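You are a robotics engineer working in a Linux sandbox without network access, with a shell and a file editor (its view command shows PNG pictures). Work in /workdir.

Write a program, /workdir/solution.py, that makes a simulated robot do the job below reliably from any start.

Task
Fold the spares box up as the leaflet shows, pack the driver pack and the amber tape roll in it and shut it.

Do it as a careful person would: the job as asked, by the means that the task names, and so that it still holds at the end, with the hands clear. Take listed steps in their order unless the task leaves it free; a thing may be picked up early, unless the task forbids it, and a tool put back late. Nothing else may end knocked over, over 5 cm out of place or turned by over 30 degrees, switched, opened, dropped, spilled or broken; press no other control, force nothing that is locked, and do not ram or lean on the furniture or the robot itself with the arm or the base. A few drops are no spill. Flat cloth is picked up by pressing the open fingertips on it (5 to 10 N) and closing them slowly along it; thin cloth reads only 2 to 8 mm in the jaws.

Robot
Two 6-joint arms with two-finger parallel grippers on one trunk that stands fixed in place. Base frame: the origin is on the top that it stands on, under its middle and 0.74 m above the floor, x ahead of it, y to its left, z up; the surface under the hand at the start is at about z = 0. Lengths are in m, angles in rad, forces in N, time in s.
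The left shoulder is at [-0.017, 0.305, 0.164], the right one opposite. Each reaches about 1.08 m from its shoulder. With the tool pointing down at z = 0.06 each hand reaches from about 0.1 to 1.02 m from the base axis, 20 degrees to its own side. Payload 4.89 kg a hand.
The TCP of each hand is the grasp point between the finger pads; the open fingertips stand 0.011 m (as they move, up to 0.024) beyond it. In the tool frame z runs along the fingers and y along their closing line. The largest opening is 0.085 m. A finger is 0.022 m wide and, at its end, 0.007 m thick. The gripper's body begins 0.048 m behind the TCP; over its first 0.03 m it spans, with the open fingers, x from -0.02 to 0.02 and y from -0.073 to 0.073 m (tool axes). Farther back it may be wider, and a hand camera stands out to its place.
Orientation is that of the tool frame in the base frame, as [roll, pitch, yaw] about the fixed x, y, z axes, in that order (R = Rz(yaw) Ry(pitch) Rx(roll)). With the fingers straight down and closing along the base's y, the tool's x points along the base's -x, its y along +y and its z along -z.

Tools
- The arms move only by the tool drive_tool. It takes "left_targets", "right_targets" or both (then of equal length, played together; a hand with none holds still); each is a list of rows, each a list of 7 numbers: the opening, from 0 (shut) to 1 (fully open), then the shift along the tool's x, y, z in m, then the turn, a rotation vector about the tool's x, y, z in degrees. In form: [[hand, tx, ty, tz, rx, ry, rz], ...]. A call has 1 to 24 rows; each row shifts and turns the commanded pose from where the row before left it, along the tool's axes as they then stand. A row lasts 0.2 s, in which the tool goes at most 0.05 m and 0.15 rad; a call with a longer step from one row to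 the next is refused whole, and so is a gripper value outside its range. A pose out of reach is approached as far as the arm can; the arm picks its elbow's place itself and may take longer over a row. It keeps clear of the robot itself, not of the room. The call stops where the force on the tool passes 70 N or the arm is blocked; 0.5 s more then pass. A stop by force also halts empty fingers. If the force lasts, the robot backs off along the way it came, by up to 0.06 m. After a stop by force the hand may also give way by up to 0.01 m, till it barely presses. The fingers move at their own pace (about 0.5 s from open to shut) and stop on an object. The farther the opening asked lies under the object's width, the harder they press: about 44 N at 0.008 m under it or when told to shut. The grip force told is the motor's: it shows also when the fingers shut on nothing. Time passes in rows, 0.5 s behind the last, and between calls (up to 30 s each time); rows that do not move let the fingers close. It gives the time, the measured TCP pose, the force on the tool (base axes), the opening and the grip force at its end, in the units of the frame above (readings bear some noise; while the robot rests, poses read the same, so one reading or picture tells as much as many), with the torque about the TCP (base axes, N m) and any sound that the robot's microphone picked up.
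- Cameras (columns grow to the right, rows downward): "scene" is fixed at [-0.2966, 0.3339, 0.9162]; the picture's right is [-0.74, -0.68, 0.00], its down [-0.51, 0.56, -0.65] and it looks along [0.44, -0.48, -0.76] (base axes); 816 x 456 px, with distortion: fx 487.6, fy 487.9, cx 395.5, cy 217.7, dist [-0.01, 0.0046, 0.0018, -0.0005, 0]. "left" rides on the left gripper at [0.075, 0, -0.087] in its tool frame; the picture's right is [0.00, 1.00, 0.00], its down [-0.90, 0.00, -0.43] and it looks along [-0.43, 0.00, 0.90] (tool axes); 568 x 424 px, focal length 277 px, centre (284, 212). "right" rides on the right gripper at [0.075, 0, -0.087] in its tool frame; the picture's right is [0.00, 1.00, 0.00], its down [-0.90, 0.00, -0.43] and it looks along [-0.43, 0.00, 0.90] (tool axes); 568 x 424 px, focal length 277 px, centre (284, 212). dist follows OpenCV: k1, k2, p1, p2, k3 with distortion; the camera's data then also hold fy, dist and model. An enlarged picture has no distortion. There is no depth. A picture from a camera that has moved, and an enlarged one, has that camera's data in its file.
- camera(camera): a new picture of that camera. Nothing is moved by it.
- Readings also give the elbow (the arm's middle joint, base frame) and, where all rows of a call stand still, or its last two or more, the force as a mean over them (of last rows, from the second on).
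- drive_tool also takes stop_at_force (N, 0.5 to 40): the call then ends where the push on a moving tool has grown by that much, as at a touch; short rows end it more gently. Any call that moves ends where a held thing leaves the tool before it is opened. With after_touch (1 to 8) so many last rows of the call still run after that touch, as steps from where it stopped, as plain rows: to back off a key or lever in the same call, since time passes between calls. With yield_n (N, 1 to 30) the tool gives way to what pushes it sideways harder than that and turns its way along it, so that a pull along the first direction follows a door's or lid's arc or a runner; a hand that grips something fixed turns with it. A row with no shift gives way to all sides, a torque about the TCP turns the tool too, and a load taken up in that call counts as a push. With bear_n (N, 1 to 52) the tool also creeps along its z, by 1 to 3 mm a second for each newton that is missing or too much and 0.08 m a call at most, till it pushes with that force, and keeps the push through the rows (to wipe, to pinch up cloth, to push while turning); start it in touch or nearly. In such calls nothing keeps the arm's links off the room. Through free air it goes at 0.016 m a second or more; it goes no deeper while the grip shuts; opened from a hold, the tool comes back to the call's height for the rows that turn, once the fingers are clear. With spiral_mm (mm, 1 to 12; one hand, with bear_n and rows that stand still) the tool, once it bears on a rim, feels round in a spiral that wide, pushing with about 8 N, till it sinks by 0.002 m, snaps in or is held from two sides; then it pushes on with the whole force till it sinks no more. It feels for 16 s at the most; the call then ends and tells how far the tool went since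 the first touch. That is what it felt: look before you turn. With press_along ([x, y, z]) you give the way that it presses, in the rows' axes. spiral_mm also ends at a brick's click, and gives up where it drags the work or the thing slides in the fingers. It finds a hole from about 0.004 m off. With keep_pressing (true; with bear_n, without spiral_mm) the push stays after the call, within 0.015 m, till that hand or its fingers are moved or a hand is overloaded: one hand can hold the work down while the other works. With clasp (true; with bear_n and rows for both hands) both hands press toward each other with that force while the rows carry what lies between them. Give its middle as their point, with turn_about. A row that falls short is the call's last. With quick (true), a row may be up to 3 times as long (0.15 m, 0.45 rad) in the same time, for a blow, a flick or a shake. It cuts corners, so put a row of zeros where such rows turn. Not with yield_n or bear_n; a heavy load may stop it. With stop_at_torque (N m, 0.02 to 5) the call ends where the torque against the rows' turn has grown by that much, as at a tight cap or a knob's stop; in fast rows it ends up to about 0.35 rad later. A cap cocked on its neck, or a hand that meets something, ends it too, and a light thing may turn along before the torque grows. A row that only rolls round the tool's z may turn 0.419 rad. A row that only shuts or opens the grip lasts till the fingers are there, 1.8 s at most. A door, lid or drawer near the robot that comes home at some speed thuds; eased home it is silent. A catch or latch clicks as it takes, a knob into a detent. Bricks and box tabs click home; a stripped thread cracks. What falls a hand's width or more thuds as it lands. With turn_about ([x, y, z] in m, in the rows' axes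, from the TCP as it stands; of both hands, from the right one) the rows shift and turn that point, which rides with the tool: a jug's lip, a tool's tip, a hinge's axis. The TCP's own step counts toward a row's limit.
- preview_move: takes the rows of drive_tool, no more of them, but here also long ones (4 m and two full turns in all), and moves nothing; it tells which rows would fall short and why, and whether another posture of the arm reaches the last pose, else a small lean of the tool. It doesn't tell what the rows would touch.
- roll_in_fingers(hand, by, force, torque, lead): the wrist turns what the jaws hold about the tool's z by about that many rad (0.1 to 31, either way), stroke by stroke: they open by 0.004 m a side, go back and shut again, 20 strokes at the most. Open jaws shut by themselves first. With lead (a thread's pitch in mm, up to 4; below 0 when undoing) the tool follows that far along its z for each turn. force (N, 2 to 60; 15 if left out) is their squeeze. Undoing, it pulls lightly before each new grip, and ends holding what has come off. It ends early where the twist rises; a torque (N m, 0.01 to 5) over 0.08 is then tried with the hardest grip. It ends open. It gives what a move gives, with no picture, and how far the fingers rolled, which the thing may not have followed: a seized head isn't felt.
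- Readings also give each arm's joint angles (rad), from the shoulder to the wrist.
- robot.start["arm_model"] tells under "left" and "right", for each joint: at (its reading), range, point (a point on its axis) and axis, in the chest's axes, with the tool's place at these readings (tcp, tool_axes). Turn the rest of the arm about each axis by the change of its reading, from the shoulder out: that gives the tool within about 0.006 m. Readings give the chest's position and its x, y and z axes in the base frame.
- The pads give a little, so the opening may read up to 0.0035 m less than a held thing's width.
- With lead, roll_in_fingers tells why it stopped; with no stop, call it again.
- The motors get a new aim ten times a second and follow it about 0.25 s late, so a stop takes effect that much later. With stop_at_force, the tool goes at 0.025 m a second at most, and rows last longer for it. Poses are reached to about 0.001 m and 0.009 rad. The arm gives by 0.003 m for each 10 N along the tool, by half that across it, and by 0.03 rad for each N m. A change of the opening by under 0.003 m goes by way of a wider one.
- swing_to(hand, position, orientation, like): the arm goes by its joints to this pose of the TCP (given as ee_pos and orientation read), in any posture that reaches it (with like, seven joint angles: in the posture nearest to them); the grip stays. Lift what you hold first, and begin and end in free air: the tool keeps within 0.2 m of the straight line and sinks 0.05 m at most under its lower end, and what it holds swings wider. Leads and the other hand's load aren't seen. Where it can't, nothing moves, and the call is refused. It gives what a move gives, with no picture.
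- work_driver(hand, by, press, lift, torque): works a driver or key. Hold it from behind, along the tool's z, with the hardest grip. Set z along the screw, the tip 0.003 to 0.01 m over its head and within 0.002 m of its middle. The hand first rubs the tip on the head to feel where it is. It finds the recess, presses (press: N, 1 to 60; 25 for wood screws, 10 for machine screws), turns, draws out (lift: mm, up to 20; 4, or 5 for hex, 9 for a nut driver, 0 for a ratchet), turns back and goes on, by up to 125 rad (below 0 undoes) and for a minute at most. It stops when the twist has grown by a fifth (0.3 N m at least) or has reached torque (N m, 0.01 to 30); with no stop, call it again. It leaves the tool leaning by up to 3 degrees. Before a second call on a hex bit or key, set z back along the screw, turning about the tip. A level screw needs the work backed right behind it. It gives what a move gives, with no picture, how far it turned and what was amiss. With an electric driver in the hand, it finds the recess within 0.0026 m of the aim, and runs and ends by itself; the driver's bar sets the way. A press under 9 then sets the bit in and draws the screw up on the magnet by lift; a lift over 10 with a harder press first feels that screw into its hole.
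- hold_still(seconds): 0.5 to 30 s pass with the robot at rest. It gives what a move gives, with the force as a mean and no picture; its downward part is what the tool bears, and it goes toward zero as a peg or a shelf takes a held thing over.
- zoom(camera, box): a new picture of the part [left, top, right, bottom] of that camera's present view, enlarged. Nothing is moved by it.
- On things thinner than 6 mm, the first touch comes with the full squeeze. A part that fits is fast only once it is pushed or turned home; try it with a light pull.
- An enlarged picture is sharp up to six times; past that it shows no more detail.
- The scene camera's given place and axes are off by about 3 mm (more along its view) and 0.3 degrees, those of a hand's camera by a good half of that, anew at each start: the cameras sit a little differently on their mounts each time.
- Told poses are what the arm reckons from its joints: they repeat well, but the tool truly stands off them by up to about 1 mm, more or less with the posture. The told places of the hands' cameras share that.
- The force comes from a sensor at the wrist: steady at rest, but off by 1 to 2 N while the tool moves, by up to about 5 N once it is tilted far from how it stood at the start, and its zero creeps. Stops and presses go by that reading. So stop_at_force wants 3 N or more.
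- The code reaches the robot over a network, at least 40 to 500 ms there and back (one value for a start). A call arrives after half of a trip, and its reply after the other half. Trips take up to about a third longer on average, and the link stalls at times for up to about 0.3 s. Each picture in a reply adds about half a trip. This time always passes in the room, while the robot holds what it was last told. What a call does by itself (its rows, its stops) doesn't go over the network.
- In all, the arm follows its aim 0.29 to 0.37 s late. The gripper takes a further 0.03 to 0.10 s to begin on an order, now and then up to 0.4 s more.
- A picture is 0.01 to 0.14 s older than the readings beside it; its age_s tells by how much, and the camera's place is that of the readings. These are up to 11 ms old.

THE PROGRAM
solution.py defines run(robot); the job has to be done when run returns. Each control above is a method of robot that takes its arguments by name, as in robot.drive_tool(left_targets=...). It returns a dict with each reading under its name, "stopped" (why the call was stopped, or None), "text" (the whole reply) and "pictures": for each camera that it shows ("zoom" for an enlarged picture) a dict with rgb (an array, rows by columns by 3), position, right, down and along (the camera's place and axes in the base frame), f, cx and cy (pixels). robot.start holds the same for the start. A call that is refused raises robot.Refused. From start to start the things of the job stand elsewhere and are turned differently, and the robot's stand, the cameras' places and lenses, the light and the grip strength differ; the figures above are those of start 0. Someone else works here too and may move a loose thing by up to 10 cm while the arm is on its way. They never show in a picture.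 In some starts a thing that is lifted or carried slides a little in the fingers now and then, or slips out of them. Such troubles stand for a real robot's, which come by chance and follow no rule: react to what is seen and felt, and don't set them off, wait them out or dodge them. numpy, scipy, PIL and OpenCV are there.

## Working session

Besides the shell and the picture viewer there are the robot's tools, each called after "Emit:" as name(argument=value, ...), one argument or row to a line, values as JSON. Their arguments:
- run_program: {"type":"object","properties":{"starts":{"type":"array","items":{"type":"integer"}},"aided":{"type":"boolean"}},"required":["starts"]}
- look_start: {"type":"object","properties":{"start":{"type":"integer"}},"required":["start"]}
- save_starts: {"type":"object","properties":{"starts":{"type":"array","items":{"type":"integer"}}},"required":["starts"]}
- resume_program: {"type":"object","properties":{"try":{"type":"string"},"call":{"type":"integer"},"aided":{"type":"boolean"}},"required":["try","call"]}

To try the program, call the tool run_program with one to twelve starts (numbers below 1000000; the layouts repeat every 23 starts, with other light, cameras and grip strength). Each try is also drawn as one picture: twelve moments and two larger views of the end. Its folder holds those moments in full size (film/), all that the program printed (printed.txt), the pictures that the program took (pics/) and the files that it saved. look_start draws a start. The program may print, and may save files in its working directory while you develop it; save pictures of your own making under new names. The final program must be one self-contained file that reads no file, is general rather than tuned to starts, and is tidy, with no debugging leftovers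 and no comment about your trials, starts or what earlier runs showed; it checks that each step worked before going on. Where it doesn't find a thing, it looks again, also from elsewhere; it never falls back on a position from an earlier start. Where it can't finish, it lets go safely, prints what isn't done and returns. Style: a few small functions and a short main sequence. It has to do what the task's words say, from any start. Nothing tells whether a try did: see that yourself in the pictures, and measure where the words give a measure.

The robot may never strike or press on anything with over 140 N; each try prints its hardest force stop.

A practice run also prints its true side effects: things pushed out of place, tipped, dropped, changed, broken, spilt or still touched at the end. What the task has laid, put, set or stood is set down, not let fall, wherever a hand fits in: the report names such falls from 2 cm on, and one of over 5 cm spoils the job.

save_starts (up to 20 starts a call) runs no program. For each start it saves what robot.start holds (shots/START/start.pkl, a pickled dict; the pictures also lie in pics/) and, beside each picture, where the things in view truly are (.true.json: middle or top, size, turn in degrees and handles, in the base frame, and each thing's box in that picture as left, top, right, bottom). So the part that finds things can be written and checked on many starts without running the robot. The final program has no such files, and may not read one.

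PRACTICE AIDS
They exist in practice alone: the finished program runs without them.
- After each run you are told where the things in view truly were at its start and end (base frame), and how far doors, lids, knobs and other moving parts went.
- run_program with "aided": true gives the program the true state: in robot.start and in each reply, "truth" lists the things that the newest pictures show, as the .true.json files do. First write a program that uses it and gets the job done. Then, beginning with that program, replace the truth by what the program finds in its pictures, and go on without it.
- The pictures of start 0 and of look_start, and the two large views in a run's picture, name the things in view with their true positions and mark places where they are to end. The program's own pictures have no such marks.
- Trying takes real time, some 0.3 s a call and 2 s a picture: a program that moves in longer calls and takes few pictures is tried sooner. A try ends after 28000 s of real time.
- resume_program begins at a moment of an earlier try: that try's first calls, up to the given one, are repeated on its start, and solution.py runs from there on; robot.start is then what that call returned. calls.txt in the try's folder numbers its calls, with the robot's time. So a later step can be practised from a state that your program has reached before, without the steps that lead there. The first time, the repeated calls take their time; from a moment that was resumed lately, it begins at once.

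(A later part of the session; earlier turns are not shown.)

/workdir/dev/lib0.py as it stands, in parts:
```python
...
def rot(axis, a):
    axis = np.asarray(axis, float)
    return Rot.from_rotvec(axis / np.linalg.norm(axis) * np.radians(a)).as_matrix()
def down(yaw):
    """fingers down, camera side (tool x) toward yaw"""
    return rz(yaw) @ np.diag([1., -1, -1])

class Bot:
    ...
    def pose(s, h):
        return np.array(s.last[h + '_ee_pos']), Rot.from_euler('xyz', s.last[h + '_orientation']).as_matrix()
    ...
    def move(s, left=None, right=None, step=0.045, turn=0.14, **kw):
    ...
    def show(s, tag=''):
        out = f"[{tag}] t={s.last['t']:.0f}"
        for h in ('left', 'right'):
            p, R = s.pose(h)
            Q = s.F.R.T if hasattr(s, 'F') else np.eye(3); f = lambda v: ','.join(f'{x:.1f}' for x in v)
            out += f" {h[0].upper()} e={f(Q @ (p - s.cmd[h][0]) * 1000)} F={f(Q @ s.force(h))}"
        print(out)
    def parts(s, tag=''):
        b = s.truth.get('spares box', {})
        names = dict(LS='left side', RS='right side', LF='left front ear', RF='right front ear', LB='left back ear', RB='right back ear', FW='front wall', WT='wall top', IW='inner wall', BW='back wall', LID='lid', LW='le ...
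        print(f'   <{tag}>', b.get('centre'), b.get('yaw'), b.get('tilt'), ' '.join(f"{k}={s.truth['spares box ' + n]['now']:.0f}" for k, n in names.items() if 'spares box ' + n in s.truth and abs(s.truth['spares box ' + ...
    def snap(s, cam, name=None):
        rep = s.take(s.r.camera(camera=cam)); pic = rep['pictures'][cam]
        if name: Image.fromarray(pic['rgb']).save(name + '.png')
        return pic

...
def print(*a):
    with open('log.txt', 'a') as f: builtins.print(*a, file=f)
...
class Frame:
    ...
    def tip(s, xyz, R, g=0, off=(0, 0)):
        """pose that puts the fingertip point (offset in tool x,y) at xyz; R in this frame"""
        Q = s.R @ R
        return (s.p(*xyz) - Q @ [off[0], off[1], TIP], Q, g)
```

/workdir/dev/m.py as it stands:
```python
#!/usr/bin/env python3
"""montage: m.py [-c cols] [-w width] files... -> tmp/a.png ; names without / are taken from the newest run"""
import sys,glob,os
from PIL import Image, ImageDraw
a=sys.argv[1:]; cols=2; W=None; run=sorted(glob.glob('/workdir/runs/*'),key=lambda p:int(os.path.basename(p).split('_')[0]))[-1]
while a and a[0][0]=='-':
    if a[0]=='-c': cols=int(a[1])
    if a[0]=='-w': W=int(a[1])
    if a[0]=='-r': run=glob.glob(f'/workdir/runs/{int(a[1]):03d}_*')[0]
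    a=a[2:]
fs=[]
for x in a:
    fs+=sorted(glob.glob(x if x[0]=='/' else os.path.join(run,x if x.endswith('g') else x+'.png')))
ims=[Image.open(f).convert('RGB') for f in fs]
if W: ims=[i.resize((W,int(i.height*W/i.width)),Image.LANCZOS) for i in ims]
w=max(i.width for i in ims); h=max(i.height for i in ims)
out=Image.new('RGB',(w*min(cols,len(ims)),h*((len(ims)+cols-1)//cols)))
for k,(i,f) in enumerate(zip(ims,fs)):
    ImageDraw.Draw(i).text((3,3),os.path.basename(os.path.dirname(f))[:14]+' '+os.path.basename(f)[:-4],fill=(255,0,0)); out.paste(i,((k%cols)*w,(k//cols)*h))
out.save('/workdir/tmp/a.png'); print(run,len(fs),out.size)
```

```bash
cd /workdir; dev/l
```

```text
## /workdir/runs/008_start4
[hold] t=7 L e=-0.1,-0.0,0.3 F=-0.3,-0.4,-0.3 R e=-0.1,0.6,11.5 F=2.9,8.2,33.4
[] t=10 L e=-0.2,0.0,0.0 F=-0.2,-0.4,0.4 R e=-0.1,0.4,11.5 F=3.0,8.0,33.4
[edge 0.003] t=11 L e=-2.7,-0.5,0.5 F=-5.3,-0.4,0.1 R e=-0.1,0.4,11.5 F=2.9,8.2,33.7
[edge 0.007] t=12 L e=-6.2,-0.6,1.4 F=-14.8,-2.3,-0.3 R e=0.1,0.3,11.5 F=3.2,7.6,34.0
[th 5] t=14 L e=-5.6,-1.0,1.7 F=-15.0,-1.8,-1.1 R e=0.6,-0.2,11.5 F=4.1,7.4,33.2
   <> [0.248, -0.04, 0.001] 160.0 0 LS=6
[th 10] t=15 L e=-5.3,-0.9,1.7 F=-14.9,-1.8,-1.7 R e=0.7,-0.3,11.5 F=4.6,6.8,33.5
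   <> [0.248, -0.04, 0.001] 160.0 0 LS=10
[th 15] t=16 L e=-5.6,-1.3,1.1 F=-14.5,-1.6,-1.7 R e=0.8,-0.4,11.5 F=5.5,6.8,33.4
   <> [0.248, -0.039, 0.001] 160.0 0 LS=14
[th 20] t=18 L e=-5.5,-1.1,0.9 F=-14.9,-4.3,-0.6 R e=1.0,-0.4,11.5 F=5.7,6.2,33.3
   <> [0.247, -0.039, 0.001] 160.0 0 LS=18
[th 25] t=19 L e=-5.4,-1.2,1.8 F=-14.1,-4.5,0.2 R e=1.1,-0.5,11.5 F=5.9,6.8,33.6
   <> [0.247, -0.039, 0.001] 160.0 0 LS=24
[th 30] t=20 L e=-5.3,-1.0,2.1 F=-14.0,-5.0,1.7 R e=1.1,-0.5,11.5 F=6.4,6.4,32.9
   <> [0.247, -0.039, 0.001] 160.0 0 LS=28
[th 38] t=22 L e=-5.3,-1.0,2.9 F=-13.7,-2.8,3.4 R e=1.2,-0.5,11.5 F=6.5,6.2,33.3
   <> [0.247, -0.039, 0.001] 160.0 0 LS=36
[th 45] t=23 L e=-5.1,-0.9,3.8 F=-13.7,-3.8,5.9 R e=1.1,-0.2,11.6 F=6.6,6.1,33.5
   <> [0.247, -0.039, 0.001] 160.0 0 LS=43
[th 60] t=25 L e=-7.6,-1.1,8.3 F=-19.7,-3.4,14.2 R e=1.1,-0.2,11.6 F=6.7,6.2,33.1
   <> [0.247, -0.039, 0.001] 160.0 0 LS=47
   <rel> [0.247, -0.039, 0.001] 160.0 0 LS=22
[th 90] t=29 L e=-18.9,-0.3,17.9 F=-22.3,-3.9,38.2 R e=1.4,-0.3,11.6 F=7.4,5.4,32.6
   <> [0.247, -0.039, 0.001] 160.0 0 LS=66
   <rel> [0.247, -0.039, 0.001] 160.0 0 LS=24
[th 110] t=33 L e=-28.5,-0.1,12.0 F=-18.0,-4.5,33.8 R e=1.5,-0.3,11.6 F=7.9,5.4,32.9
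   <> [0.247, -0.039, 0.001] 160.0 0 LS=70
   <rel> [0.247, -0.039, 0.001] 160.0 0 LS=34
[th 130] t=37 L e=-35.6,-0.4,-4.9 F=-12.2,-0.1,0.6 R e=1.9,-0.6,11.6 F=10.4,4.0,33.5
   <> [0.247, -0.039, 0.001] 160.0 0 LS=75
   <rel> [0.247, -0.039, 0.001] 160.0 0 LS=37
[th 150] t=42 L e=-44.5,-0.5,-6.3 F=-14.5,-0.7,0.0 R e=2.1,-0.8,11.8 F=11.2,4.1,32.8
   <> [0.247, -0.039, 0.001] 160.0 0 LS=74
   <rel> [0.247, -0.039, 0.001] 160.0 0 LS=38
   <> [0.247, -0.039, 0.001] 160.0 0 LS=38
   <> [0.248, -0.039, 0.001] 160.0 0 LS=38
   <> [0.248, -0.039, 0.001] 160.0 0 LS=38
```

```bash
cd /workdir; cat > dev/e3.py <<'E'
def run(robot):
    b = Bot(robot)
    t=b.truth['spares box']; b.F=F=Frame(t['centre'],t['yaw'])
    D=down(0); DR=rot([-1,0.6,0],25)@down(30)
    b.move(left=[([0.5,0.37,0.36],),([0.35,0.15,0.3],down(180),0)], right=[([0.55,-0.09,0.36],),([0.25,-0.2,0.36],down(180),0)])
    b.move(right=[F.tip((0.05,0.02,0.03),DR)])
    b.move(right=[F.tip((0.05,0.02,-0.005),DR)],step=0.01); b.show('hold')
    H=-0.0864; L=0.0514; y=-0.0; o=(0.011,0)
    b.move(left=[F.tip((H-L-0.01,y,0.1),D,0,o),F.tip((H-L-0.005,y,0.0007),D,0,o)])
    b.move(left=[F.tip((H-(L-0.007)*np.cos(a),y,0.0007+(L-0.007)*np.sin(a)),D,0,o) for a in np.radians([0,0,10,20,30,40,50,55])],step=0.005); b.show('lift')
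    b.snap('left'); b.parts()
    b.move(left=[F.tip((H-L-0.01,y,0.05),D,0,o)]); b.snap('left'); b.parts('rel')
    D2=rot([0,1,0],-15)@D
    def arc(a0,a1,r=0.04):
        return [F.tip((H-r*np.cos(a)-0.0015*np.sin(a),y,0.0015+r*np.sin(a)-0.0015*np.cos(a)),D2 if a<2.2 else D,0,o) for a in np.radians(np.linspace(a0,a1,int((a1-a0)/10)+2))]
    for th in (90,110,130,150,165):
        b.move(left=[F.tip((H-L-0.005,y,0.01),D2,0,o)])
        b.move(left=arc(70,th)+[(None,),(None,)],step=0.008); b.show(f'th {th}')
        b.snap('left'); b.parts()
        b.move(left=arc(70,th)[::-1]+[F.tip((H-L-0.005,y,0.02),D2,0,o)],step=0.015)
        b.snap('left'); b.parts('rel')
    b.snap('left','l2')
    robot.hold_still(seconds=20); b.snap('left'); b.parts()
    b.snap('scene','s1')
E
cat dev/lib0.py dev/e3.py > solution.py
```

```text
(no output)
```

Emit:
run_program(
  starts=[4],
  aided=true,
)

```text
start 4: the program ran to its end; ended at 79 s after 37 calls; force stops 0; side effects: spares box is still touched; picture: runs/009_start4/film.png
truly, at the start (base frame, m): spares box middle [0.248, -0.04, 0.002], turned 160.0 degrees; spares box inside top [0.248, -0.042, 0.003], turned 160.0 degrees; amber tape roll middle [0.004, 0.179, 0.008], turned 50.0 degrees; box leaflet middle [0.564, -0.037, 0.133], turned -85.0 degrees; spares box left front ear middle [0.39, 0.022, 0.002], turned to -0.0 degrees (shut 90.0, open 0.0); spares box left side middle [0.354, -0.079, 0.002], turned to 0.0 degrees (shut 90.0, open 0.0); spares box left back ear middle [0.317, -0.179, 0.002], turned to 0.0 degrees (shut 90.0, open 0.0); spares box front wall middle [0.285, 0.06, 0.002], turned to -0.0 degrees (shut 90.0, open 0.0); spares box wall top middle [0.295, 0.087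, 0.002], turned to -0.0 degrees (shut 90.0, open 0.0); spares box inner wall middle [0.305, 0.114, 0.002], turned to -0.0 degrees (shut 90.0, open 0.0); spares box left lid wing middle [0.271, -0.275, 0.002], turned to 0.0 degrees (shut 90.0, open 0.0); spares box back wall middle [0.211, -0.141, 0.002], turned to -0.0 degrees (shut 90.0, open 0.0)
truly, at the end (base frame, m): spares box middle [0.248, -0.039, 0.002], turned 160.0 degrees; driver pack middle [0.224, 0.221, 0.009], turned 68.0 degrees; amber tape roll middle [0.004, 0.179, 0.008], turned 50.0 degrees; spares box right side middle [0.142, -0.001, 0.002], turned to 0.2 degrees (shut 90.0, open 0.0); spares box left side middle [0.331, -0.069, 0.027], turned to 84.8 degrees (shut 90.0, open 0.0); spares box right back ear middle [0.106, -0.101, 0.002], turned to 0.2 degrees (shut 90.0, open 0.0); spares box back wall middle [0.211, -0.14, 0.002], turned to 0.2 degrees (shut 90.0, open 0.0); spares box left back ear middle [0.311, -0.171, 0.026], turned to -31.4 degrees (shut 90.0, open 0.0); spares box left front ear middle [0.381, 0.023, 0.026], turned to -31.4 degrees (shut 90.0, open 0.0); spares box front wall middle [0.284, 0.062, 0.002], turned to -0.0 degrees (shut 90.0, open 0.0); spares box right front ear middle [0.179, 0.1, 0.002], turned to -0.0 degrees (shut 90.0, open 0.0); box leaflet middle [0.564, -0.037, 0.133], turned -85.0 degrees; spares box wall top middle [0.294, 0.089, 0.002], turned to -0.0 degrees (shut 90.0, open 0.0); spares box lid middle [0.177, -0.236, 0.002], turned to -0.2 degrees (shut 90.0, open 0.0); spares box right lid wing middle [0.08, -0.204, 0.002], turned to 0.0 degrees (shut 90.0, open 0.0); spares box inner wall middle [0.304, 0.116, 0.002], turned to -0.0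 degrees (shut 90.0, open 0.0)
truly, parts that move: spares box left front ear turns from 90 (shut) to 0 (open) degrees: -0 at the start, -48.5 to -0 on the way, -31.4 at the end; spares box left side turns from 90 (shut) to 0 (open) degrees: 0 at the start, 0 to 153.1 on the way, 84.8 at the end; spares box left back ear turns from 90 (shut) to 0 (open) degrees: 0 at the start, -48.4 to 0.1 on the way, -31.4 at the end; spares box front wall turns from 90 (shut) to 0 (open) degrees: -0 at the start, -0 to -0 on the way, -0 at the end; spares box wall top turns from 90 (shut) to 0 (open) degrees: -0 at the start, -0 to -0 on the way, -0 at the end; spares box inner wall turns from 90 (shut) to 0 (open) degrees: -0 at the start, -0 to -0 on the way, -0 at the end; spares box left lid wing turns from 90 (shut) to 0 (open) degrees: 0 at the start, 0 to 0 on the way, -0 at the end; spares box back wall turns from 90 (shut) to 0 (open) degrees: -0 at the start, -0 to 0.2 on the way, 0.2 at the end
```

```bash
cd /workdir; dev/l;  dev/m.py -c 2 -w 600 l2 s1
```

```text
## /workdir/runs/009_start4
[hold] t=6 L e=-0.5,-0.1,0.4 F=-0.5,-0.4,-0.1 R e=0.6,0.6,11.7 F=-0.1,6.5,34.0
[lift] t=13 L e=-4.9,-0.9,4.3 F=-11.4,-4.3,7.9 R e=1.7,0.3,11.4 F=3.2,4.6,33.2
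   <> [0.247, -0.039, 0.001] 160.0 0 LS=52
   <rel> [0.247, -0.039, 0.002] 160.0 0 LS=22
[th 90] t=19 L e=-1.9,-0.3,0.8 F=-4.9,-1.1,2.3 R e=1.7,0.2,11.4 F=3.5,4.1,33.3
   <> [0.247, -0.039, 0.002] 160.0 0 LS=86
   <rel> [0.247, -0.039, 0.002] 160.0 0 LS=44
[th 110] t=26 L e=-1.3,0.0,0.5 F=-4.3,1.2,1.7 R e=1.6,0.1,11.4 F=3.0,3.7,33.2
   <> [0.247, -0.039, 0.002] 160.0 0 LS=107
   <rel> [0.248, -0.039, 0.002] 160.0 0 LS=55
[th 130] t=34 L e=-0.4,-0.0,1.4 F=-2.3,0.7,1.4 R e=1.6,-0.0,11.4 F=2.1,3.2,33.4
   <> [0.248, -0.039, 0.001] 160.0 0 LS=128
   <rel> [0.248, -0.039, 0.002] 160.0 0 LS=68
[th 150] t=44 L e=-2.7,0.2,3.9 F=-8.8,-1.8,7.8 R e=1.5,-0.1,11.4 F=2.4,2.7,33.1
   <> [0.248, -0.039, 0.001] 160.0 0 LS=143 LF=-17 LB=-17
   <rel> [0.248, -0.039, 0.002] 160.0 0 LS=77 LF=-5 LB=-5
[th 165] t=53 L e=-2.8,0.0,8.5 F=-7.7,-3.5,18.7 R e=1.4,-0.2,11.4 F=2.5,2.8,32.8
   <> [0.248, -0.039, 0.001] 160.0 0 LS=153 LF=-48 LB=-48
   <rel> [0.248, -0.039, 0.002] 160.0 0 LS=85 LF=-31 LB=-31
   <> [0.248, -0.039, 0.002] 160.0 0 LS=85 LF=-31 LB=-31
/workdir/runs/009_start4 2 (1200, 447)
```

```bash
cd /workdir; cat > dev/e4.py <<'E'
def run(robot):
    b = Bot(robot)
    b.move(left=[([0.64,0.085,0.36],),([0.4,0.35,0.36],)], right=[([0.5,-0.5,0.36],),([0.25,-0.2,0.36],down(180),1)])
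    b.snap('right','r0')
    for tgt in ([0.0,0.0,0.03],[0.1,0,0.03],[0.0,-0.12,0.03]):
        p,R=b.cmd['right']
        r=robot.preview_move(right_targets=[[1,*(R.T@(np.array([0.25,tgt[1],0.03])-p)),0,0,0],[1,*(R.T@(np.array(tgt)-[0.25,tgt[1],0.03])),0,0,0]])
        print({k:v for k,v in r.items() if k not in('truth',)})
    b.move(right=[([0.16,-0.16,0.03],)])
    b.move(right=[([0.16,-0.16,0.010],)],step=0.005); b.show('press')
    for p in ([0.18,-0.16],[0.22,-0.14],[0.28,-0.08],[0.30,0.02]):
        b.move(right=[([*p,0.010],)],step=0.01); b.show(str(p)); b.snap('right'); b.parts()
    b.move(right=[(None,down(165))],turn=0.04); b.show('turn'); b.snap('right'); b.parts()
    b.move(right=[(None,down(180))],turn=0.04); b.show('turn'); b.snap('right'); b.parts()
    b.move(right=[([0.3,0.02,0.3],),([0.2,0.0,0.4],rot([0,1,0],40)@down(180))]); b.snap('right','r1'); b.snap('scene','s1')
E
cat dev/lib0.py dev/e4.py > solution.py
```

```text
(no output)
```

Emit:
run_program(
  starts=[7],
  aided=true,
)

```text
start 7: the program ran to its end; ended at 23 s after 22 calls; force stops 0; side effects: none; picture: runs/010_start7/film.png
truly, at the start (base frame, m): spares box middle [0.065, -0.162, 0.002], turned -180.0 degrees; driver pack middle [0.177, 0.211, 0.009], turned -152.0 degrees; spares box inside top [0.065, -0.164, 0.003], turned -180.0 degrees; amber tape roll middle [0.257, 0.038, 0.008], turned 112.0 degrees; motor carton middle [0.63, -0.74, 0.06], turned -94.0 degrees; box leaflet middle [0.484, -0.175, 0.133], turned -70.0 degrees; spares box left lid wing middle [0.168, -0.374, 0.002], turned to 0.0 degrees (shut 90.0, open 0.0)
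truly, at the end (base frame, m): spares box middle [0.174, -0.048, 0.002], turned -176.0 degrees; driver pack middle [0.177, 0.211, 0.009], turned -152.0 degrees; spares box inside top [0.174, -0.049, 0.003], turned -176.0 degrees; amber tape roll middle [0.277, 0.126, 0.008], turned 107.0 degrees; spares box left front ear middle [0.278, 0.068, 0.002], turned to 0.0 degrees (shut 90.0, open 0.0); spares box left side middle [0.286, -0.04, 0.002], turned to -0.0 degrees (shut 90.0, open 0.0); spares box front wall middle [0.166, 0.059, 0.002], turned to 0.0 degrees (shut 90.0, open 0.0); spares box wall top middle [0.164, 0.088, 0.002], turned to 0.0 degrees (shut 90.0, open 0.0); spares box left back ear middle [0.294, -0.146, 0.002], turned to 1.3 degrees (shut 90.0, open 0.0); spares box inner wall middle [0.162, 0.116, 0.002], turned to 0.0 degrees (shut 90.0, open 0.0); spares box back wall middle [0.182, -0.155, 0.002], turned to -0.0 degrees (shut 90.0, open 0.0); spares box right front ear middle [0.055, 0.051, 0.002], turned to 0.0 degrees (shut 90.0, open 0.0); spares box right side middle [0.062, -0.056, 0.002], turned to 0.0 degrees (shut 90.0, open 0.0); box leaflet middle [0.484, -0.175, 0.133], turned -70.0 degrees; spares box left lid wing middle [0.291, -0.252, 0.002], turned to 0.1 degrees (shut 90.0, open 0.0); spares box right back ear middle [0.07, -0.162, 0.002], turned to 0.0 degrees (shut 90.0, open 0.0)
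truly, parts that move: spares box left lid wing turns from 90 (shut) to 0 (open) degrees: 0 at the start, 0 to 0.1 on the way, 0.1 at the end; spares box left side turns from 90 (shut) to 0 (open) degrees: 0 at the start, -0.1 to 0 on the way, -0 at the end; spares box left back ear turns from 90 (shut) to 0 (open) degrees: 0 at the start, 0 to 1.4 on the way, 1.3 at the end; spares box left front ear turns from 90 (shut) to 0 (open) degrees: -0 at the start, -0 to 0.5 on the way, 0 at the end; spares box back wall turns from 90 (shut) to 0 (open) degrees: -0 at the start, -0 to -0 on the way, -0 at the end; spares box front wall turns from 90 (shut) to 0 (open) degrees: -0 at the start, -0 to 0.1 on the way, 0 at the end; spares box lid turns from 90 (shut) to 0 (open) degrees: 0 at the start, 0 to 0 on the way, -0 at the end; spares box wall top turns from 90 (shut) to 0 (open) degrees: -0 at the start, -0 to -0 on the way, 0 at the end
```

Emit:
save_starts(
  starts=[23,24,29,47,52,1000,1001,1002],
)

```text
shots/23: start.pkl, pics/000_scene.true.json, pics/000_right.true.json, pics/000_left.true.json
shots/24: start.pkl, pics/000_scene.true.json, pics/000_right.true.json, pics/000_left.true.json
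shots/29: start.pkl, pics/000_scene.true.json, pics/000_right.true.json, pics/000_left.true.json
shots/47: start.pkl, pics/000_scene.true.json, pics/000_right.true.json, pics/000_left.true.json
shots/52: start.pkl, pics/000_scene.true.json, pics/000_right.true.json, pics/000_left.true.json
shots/1000: start.pkl, pics/000_scene.true.json, pics/000_right.true.json, pics/000_left.true.json
shots/1001: start.pkl, pics/000_scene.true.json, pics/000_right.true.json, pics/000_left.true.json
shots/1002: start.pkl, pics/000_scene.true.json, pics/000_right.true.json, pics/000_left.true.json
```

```bash
cd /workdir; dev/l;  dev/m.py -c 3 -w 540 r0 r1 s1; python3 - <<'E'
import json,pickle
for s in [23,24,29,47,52,1000,1001,1002]:
    d=pickle.load(open(f'shots/{s}/start.pkl','rb'))
    th=json.load(open(f'shots/{s}/pics/000_scene.true.json'))['things']
    print(s,s%23,d['left_ee_pos'],d['right_ee_pos'],d['pictures']['scene']['position'],[(t['name'][:8],t['centre'][:2],t['yaw']) for t in th if 'size' in t and 'centre' in t])
E
```

```text
## /workdir/runs/010_start7
{'stopped': None, 'text': "right hand would fall short: row 2 (row 2: the arm would meet the robot's body; short by 0.109 m and 0.0 rad; no clear posture reaches the last pose from here)", 'right hand would fall short': "row 2 (row 2: the arm would meet the robot's body; short by 0.109 m and 0.0 rad; no clear posture reaches the last pose from here)", 'pictures': {}}
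{'stopped': None, 'text': "right hand would fall short: row 2 (row 2: the arm would meet the robot's body; short by 0.009 m and 0.0 rad; no clear posture reaches the last pose from here; it does with the tool turned by [-0.192, 0.192, 0.0] rad about the base axes)", 'right hand would fall short': "row 2 (row 2: the arm would meet the robot's body; short by 0.009 m and 0.0 rad; no clear posture reaches the last pose from here; it does with the tool turned by [-0.192, 0.192, 0.0] rad about the base axes)", 'pictures': {}}
{'stopped': None, 'text': 'every row is in reach', 'every row is in reach': '', 'pictures': {}}
[press] t=8 L e=-0.2,-0.3,-0.1 F=-0.4,0.1,-0.1 R e=-0.4,-0.1,3.6 F=-3.1,-2.2,12.6
[[0.18, -0.16]] t=9 L e=-0.2,-0.3,-0.1 F=0.0,0.1,-0.5 R e=-0.3,0.2,3.4 F=-4.9,-2.1,13.1
   <> [0.078, -0.16, 0.002] 180.0 0 
[[0.22, -0.14]] t=11 L e=-0.2,-0.3,-0.1 F=0.0,-0.2,-0.2 R e=-0.3,0.1,3.1 F=-5.2,-1.3,14.5
   <> [0.103, -0.151, 0.002] 179.0 0 LB=1
[[0.28, -0.08]] t=14 L e=-0.2,-0.3,0.0 F=-0.5,0.2,0.2 R e=0.5,-0.4,2.6 F=-4.0,-3.9,12.3
   <> [0.154, -0.111, 0.002] -180.0 0 LF=0 LB=1
[[0.3, 0.02]] t=17 L e=-0.3,-0.3,0.0 F=-0.5,0.3,0.0 R e=0.5,-0.9,2.6 F=-1.3,-5.5,12.5
   <> [0.173, -0.046, 0.002] -177.0 0 LB=1
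[turn] t=19 L e=-0.2,-0.3,0.0 F=-0.6,0.3,-0.1 R e=0.9,0.8,2.3 F=1.4,-2.0,11.1
   <> [0.167, -0.037, 0.002] 179.0 0 LB=1
[turn] t=21 L e=-0.2,-0.3,0.0 F=-0.7,0.0,0.0 R e=0.8,1.1,2.3 F=-0.9,-0.2,8.6
   <> [0.174, -0.048, 0.002] -176.0 0 LB=1
   stopped: stopped in row 3 (right hand): the held thing left the tool; the commanded pose is now the
/workdir/runs/010_start7 3 (1620, 403)
23 0 [0.5606, 0.0134, 0.3301] [0.4787, -0.552, 0.2508] [-0.295   0.4498  0.7425] [('spares b', [0.103, -0.196], -158.0), ('driver p', [0.032, 0.099], 91.0), ('amber ta', [0.291, 0.201], 78.0), ('motor ca', [0.63, -0.74], -94.0), ('box leaf', [0.397, -0.109], -86.0)]
24 1 [0.3851, -0.0517, 0.3322] [0.142, -0.7877, 0.3201] [0.2763 0.1745 0.9399] [('spares b', [0.02, -0.24], -18.0), ('driver p', [0.208, -0.421], -19.0), ('amber ta', [0.115, -0.649], 26.0)]
29 6 [0.5606, 0.0296, 0.2323] [0.4718, -0.3954, 0.3073] [ 0.5898 -0.4906  0.8734] [('spares b', [0.222, 0.001], -37.0), ('amber ta', [0.325, -0.196], 6.0)]
47 1 [0.3868, -0.0339, 0.3244] [0.2076, -0.9198, 0.2563] [0.2746 0.1435 0.9908] [('spares b', [0.02, -0.24], -18.0), ('driver p', [0.208, -0.421], -19.0), ('amber ta', [0.115, -0.649], 26.0)]
52 6 [0.5573, 0.066, 0.2762] [0.4606, -0.414, 0.2369] [ 0.4079 -0.0779  1.0619] [('spares b', [0.222, 0.001], -37.0), ('driver p', [0.051, -0.194], -41.0), ('amber ta', [0.325, -0.196], 6.0)]
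1000 11 [0.4739, -0.0253, 0.2424] [0.5568, -0.4645, 0.2862] [-0.0807  0.0735  1.0457] [('spares b', [0.087, -0.202], 150.0), ('driver p', [0.162, 0.053], 115.0), ('amber ta', [0.163, 0.164], 148.0), ('box leaf', [0.431, -0.23], -98.0), ('motor ca', [0.63, -0.74], -94.0)]
1001 12 [0.1761, 0.8167, 0.3168] [0.3867, 0.0405, 0.3033] [-0.6877 -0.3201  1.5439] [('spares b', [0.082, 0.158], -179.0), ('driver p', [0.211, 0.405], 177.0), ('amber ta', [0.285, 0.264], -175.0), ('box leaf', [0.49, 0.103], -109.0)]
1002 13 [0.4738, -0.0336, 0.2542] [0.5116, -0.5075, 0.3265] [-0.8076  0.7613  1.3238] [('spares b', [0.034, -0.165], 176.0), ('driver p', [0.269, 0.199], -49.0), ('amber ta', [0.297, -0.029], 121.0), ('box leaf', [0.497, -0.135], -79.0), ('motor ca', [0.63, -0.74], -94.0)]
```

View /workdir/tmp/a.png

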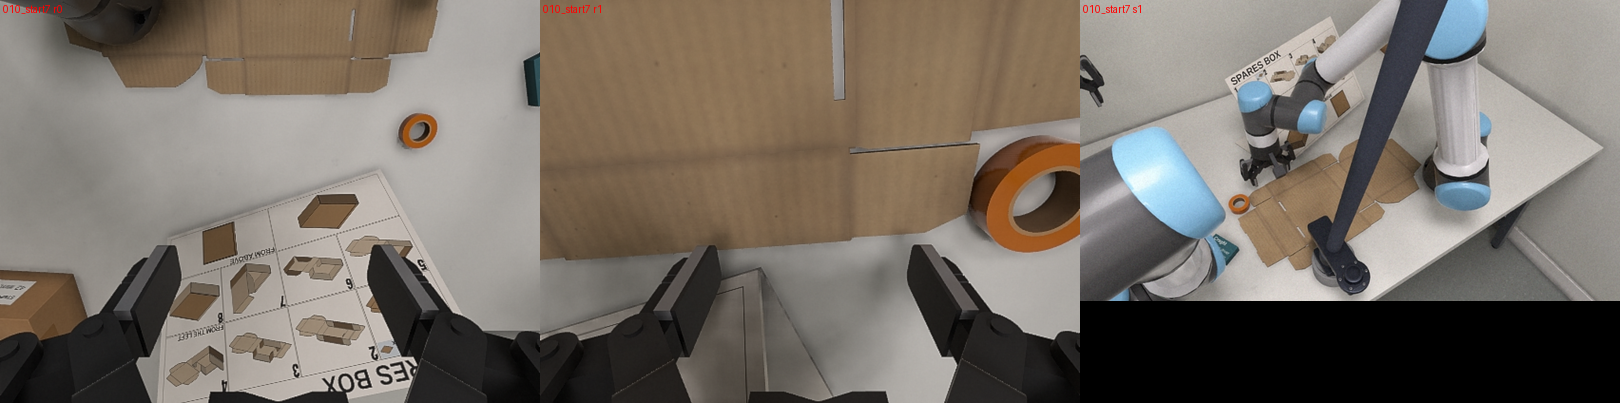

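```bash
cd /workdir; cat > dev/e5.py <<'E'
import pickle
def run(robot):
    b = Bot(robot)
    t=b.truth['spares box']; b.F=F=Frame(t['centre'],t['yaw'])
    b.move(left=[([0.5,0.37,0.36],),([0.35,0.35,0.3],down(180),1)], right=[([0.55,-0.09,0.36],),([0.25,-0.2,0.36],down(180),1)])
    V=rot([0,1,0],-12)@down(0); pics=[]
    for y in (0.25,0.07,-0.11):
        b.move(right=[F.tip((-0.1,y,0.16),V,1)]); pics.append(b.snap('right'))
        pics.append(robot.zoom(camera='right',box=[140,30,430,250])['pictures']['zoom'])
    # the hands look at each other
    b.move(right=[([0.28,-0.12,0.27],rot([1,0,0],65)@down(-90),1)])
    for i,(yaw,g) in enumerate([(180,0),(90,0),(90,0.5),(90,1)]):
        b.move(left=[([0.28,0.17,0.2],down(yaw),g)]); p=robot.zoom(camera='right',box=[134,80,434,304])['pictures']['zoom']; p=dict(p); p['other']=b.pose('left'); p['o']=b.last['left_opening']; pics.append(p)
    pickle.dump([{k:p[k] for k in p} for p in pics],open('pics.pkl','wb'))
    b.move(right=[([0.28,-0.3,0.3],down(180),1)])
    for g in (0,0.15,0.3,0.45,0.6,0.75,0.9,1):
        b.move(left=[([0.35,0.25,0.04],down(180),g),([0.35,0.25,0.03],)])
        b.move(left=[([0.35,0.25,0.0],)],step=0.003,stop_at_force=3); print(g,b.last['left_opening'],b.last['left_ee_pos'],b.last['left_contact_force'])
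E
cat dev/lib0.py dev/e5.py > solution.py
```

```text
(no output)
```

Emit:
run_program(
  starts=[4],
  aided=true,
)

```text
start 4: the program ran to its end; ended at 50 s after 36 calls; force stops 0; side effects: none; picture: runs/012_start4/film.png
truly, at the start (base frame, m): spares box middle [0.248, -0.04, 0.002], turned 160.0 degrees; spares box inside top [0.248, -0.042, 0.003], turned 160.0 degrees; amber tape roll middle [0.004, 0.179, 0.008], turned 50.0 degrees; box leaflet middle [0.564, -0.037, 0.133], turned -85.0 degrees; spares box left front ear middle [0.39, 0.022, 0.002], turned to -0.0 degrees (shut 90.0, open 0.0); spares box left side middle [0.354, -0.079, 0.002], turned to 0.0 degrees (shut 90.0, open 0.0); spares box left back ear middle [0.317, -0.179, 0.002], turned to 0.0 degrees (shut 90.0, open 0.0); spares box front wall middle [0.285, 0.06, 0.002], turned to -0.0 degrees (shut 90.0, open 0.0); spares box wall top middle [0.295, 0.087, 0.002], turned to -0.0 degrees (shut 90.0, open 0.0); spares box inner wall middle [0.305, 0.114, 0.002], turned to -0.0 degrees (shut 90.0, open 0.0); spares box left lid wing middle [0.271, -0.275, 0.002], turned to 0.0 degrees (shut 90.0, open 0.0); spares box back wall middle [0.211, -0.141, 0.002], turned to -0.0 degrees (shut 90.0, open 0.0)
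truly, at the end (base frame, m): spares box middle [0.248, -0.04, 0.002], turned 160.0 degrees; driver pack middle [0.224, 0.221, 0.009], turned 68.0 degrees; spares box inside top [0.248, -0.042, 0.003], turned 160.0 degrees; amber tape roll middle [0.004, 0.179, 0.008], turned 50.0 degrees; spares box inner wall middle [0.305, 0.114, 0.002], turned to -0.0 degrees (shut 90.0, open 0.0); spares box wall top middle [0.295, 0.087, 0.002], turned to -0.0 degrees (shut 90.0, open 0.0); spares box front wall middle [0.285, 0.06, 0.002], turned to -0.0 degrees (shut 90.0, open 0.0); spares box right front ear middle [0.18, 0.099, 0.002], turned to -0.0 degrees (shut 90.0, open 0.0); spares box left front ear middle [0.39, 0.022, 0.002], turned to -0.0 degrees (shut 90.0, open 0.0); spares box left lid wing middle [0.271, -0.275, 0.002], turned to 0.0 degrees (shut 90.0, open 0.0); spares box lid middle [0.177, -0.237, 0.002], turned to 0.0 degrees (shut 90.0, open 0.0); spares box left back ear middle [0.317, -0.179, 0.002], turned to 0.0 degrees (shut 90.0, open 0.0); spares box right side middle [0.143, -0.002, 0.002], turned to 0.0 degrees (shut 90.0, open 0.0); spares box left side middle [0.354, -0.079, 0.002], turned to 0.0 degrees (shut 90.0, open 0.0); spares box lid flap middle [0.143, -0.329, 0.002], turned to 0.0 degrees (shut 90.0, open 0.0); spares box back wall middle [0.211, -0.141, 0.002], turned to -0.0 degrees (shut 90.0, open 0.0)
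truly, parts that move: spares box left front ear turns from 90 (shut) to 0 (open) degrees: -0 at the start, -0 to -0 on the way, -0 at the end; spares box left side turns from 90 (shut) to 0 (open) degrees: 0 at the start, 0 to 0 on the way, 0 at the end; spares box left back ear turns from 90 (shut) to 0 (open) degrees: 0 at the start, 0 to 0 on the way, 0 at the end; spares box front wall turns from 90 (shut) to 0 (open) degrees: -0 at the start, -0 to -0 on the way, -0 at the end; spares box wall top turns from 90 (shut) to 0 (open) degrees: -0 at the start, -0 to -0 on the way, -0 at the end; spares box inner wall turns from 90 (shut) to 0 (open) degrees: -0 at the start, -0 to -0 on the way, -0 at the end; spares box left lid wing turns from 90 (shut) to 0 (open) degrees: 0 at the start, 0 to 0 on the way, 0 at the end; spares box back wall turns from 90 (shut) to 0 (open) degrees: -0 at the start, -0 to -0 on the way, -0 at the end
```

```bash
cd /workdir; dev/l | grep -v 'as much as'; cat > tmp/o.py <<'E'
import pickle,numpy as np,cv2,glob
P=pickle.load(open(sorted(glob.glob('runs/*/pics.pkl'))[-1],'rb'))
def warp(p,X):
    d=X-np.array(p['position']); z=d@p['along']; u=p['cx']+p['f']*(d@p['right'])/z; v=p['cy']+p['f']*(d@p['down'])/z
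    return cv2.remap(p['rgb'],(u-.5).astype('f4'),(v-.5).astype('f4'),cv2.INTER_CUBIC)
a=np.radians(160); R=np.array([[np.cos(a),-np.sin(a),0],[np.sin(a),np.cos(a),0],[0,0,1]])
S=3000
ys=np.arange(-0.2,0.34,1/S); xs=np.arange(-0.15,0.02,1/S)
Y,X=np.meshgrid(ys,xs); W=np.stack([X,Y,0*X+0.003],-1)@R.T+[0.248,-0.04,0]
im=np.zeros(X.shape+(3,),'u1')
for k,(lo,hi) in enumerate([(0.16,1),(-0.02,0.16),(-1,-0.02)]):
    m=(Y>lo)&(Y<=hi); w=warp(P[2*k],W); z=warp(P[2*k+1],W); w[z.sum(2)>60]=z[z.sum(2)>60]; im[m]=w[m]
for y in range(-200,340,10):
  for x in range(-150,20,10): cv2.circle(im,(int((y/1000+.2)*S),int((x/1000+.15)*S)),2 if x%50==0 and y%50==0 else 1,(0,0,255),-1)
  if y%50==0: cv2.putText(im,str(y),(int((y/1000+.2)*S),470),0,.5,(0,0,0))
g=[]
for i,p in enumerate(P[6:]):
    c,Q=p['other']; S2=2000
    U,Z=np.meshgrid(np.arange(-0.1,0.1,1/S2)+(0.025 if i==0 else 0),np.arange(-0.21,0.04,1/S2))
    W=np.stack([U,0*U,Z] if i==0 else [0*U-0.011,U,Z],-1)@Q.T+c; w=(255*(warp(p,W)/255)**.6).astype('u1')
    for u in range(-100,130,10):
        for z in range(-210,40,10): cv2.circle(w,(int((u/1000-U.min())*S2),int((z/1000+.21)*S2)),2 if u%50==0 and z%50==0 else 0,(255,0,0),-1)
    g.append(w)
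g=np.hstack(g); out=np.vstack([im[:,:1600],g[:,:1600]])
cv2.imwrite('tmp/a.png',out[:,:,::-1])
E
python3 tmp/o.py
```

```text
## /workdir/runs/012_start4
0 0.0 [0.3501, 0.2498, 0.0238] [0.9, 0.3, 0.9]
0.15 0.0129 [0.3505, 0.2496, 0.0245] [0.8, 0.0, 0.6]
0.3 0.0259 [0.3499, 0.2503, 0.0238] [0.7, 0.1, 0.7]
0.45 0.0381 [0.3499, 0.2502, 0.0226] [0.1, -0.2, 0.0]
0.6 0.0508 [0.3502, 0.2502, 0.0208] [1.1, 0.1, 0.7]
0.75 0.064 [0.3499, 0.2495, 0.0179] [0.4, 0.1, 0.3]
0.9 0.0679 [0.3504, 0.2503, 0.0169] [-0.4, 1.0, 6.6]
1 0.0851 [0.3503, 0.2499, 0.0107] [0.0, -0.2, 1.4]
```

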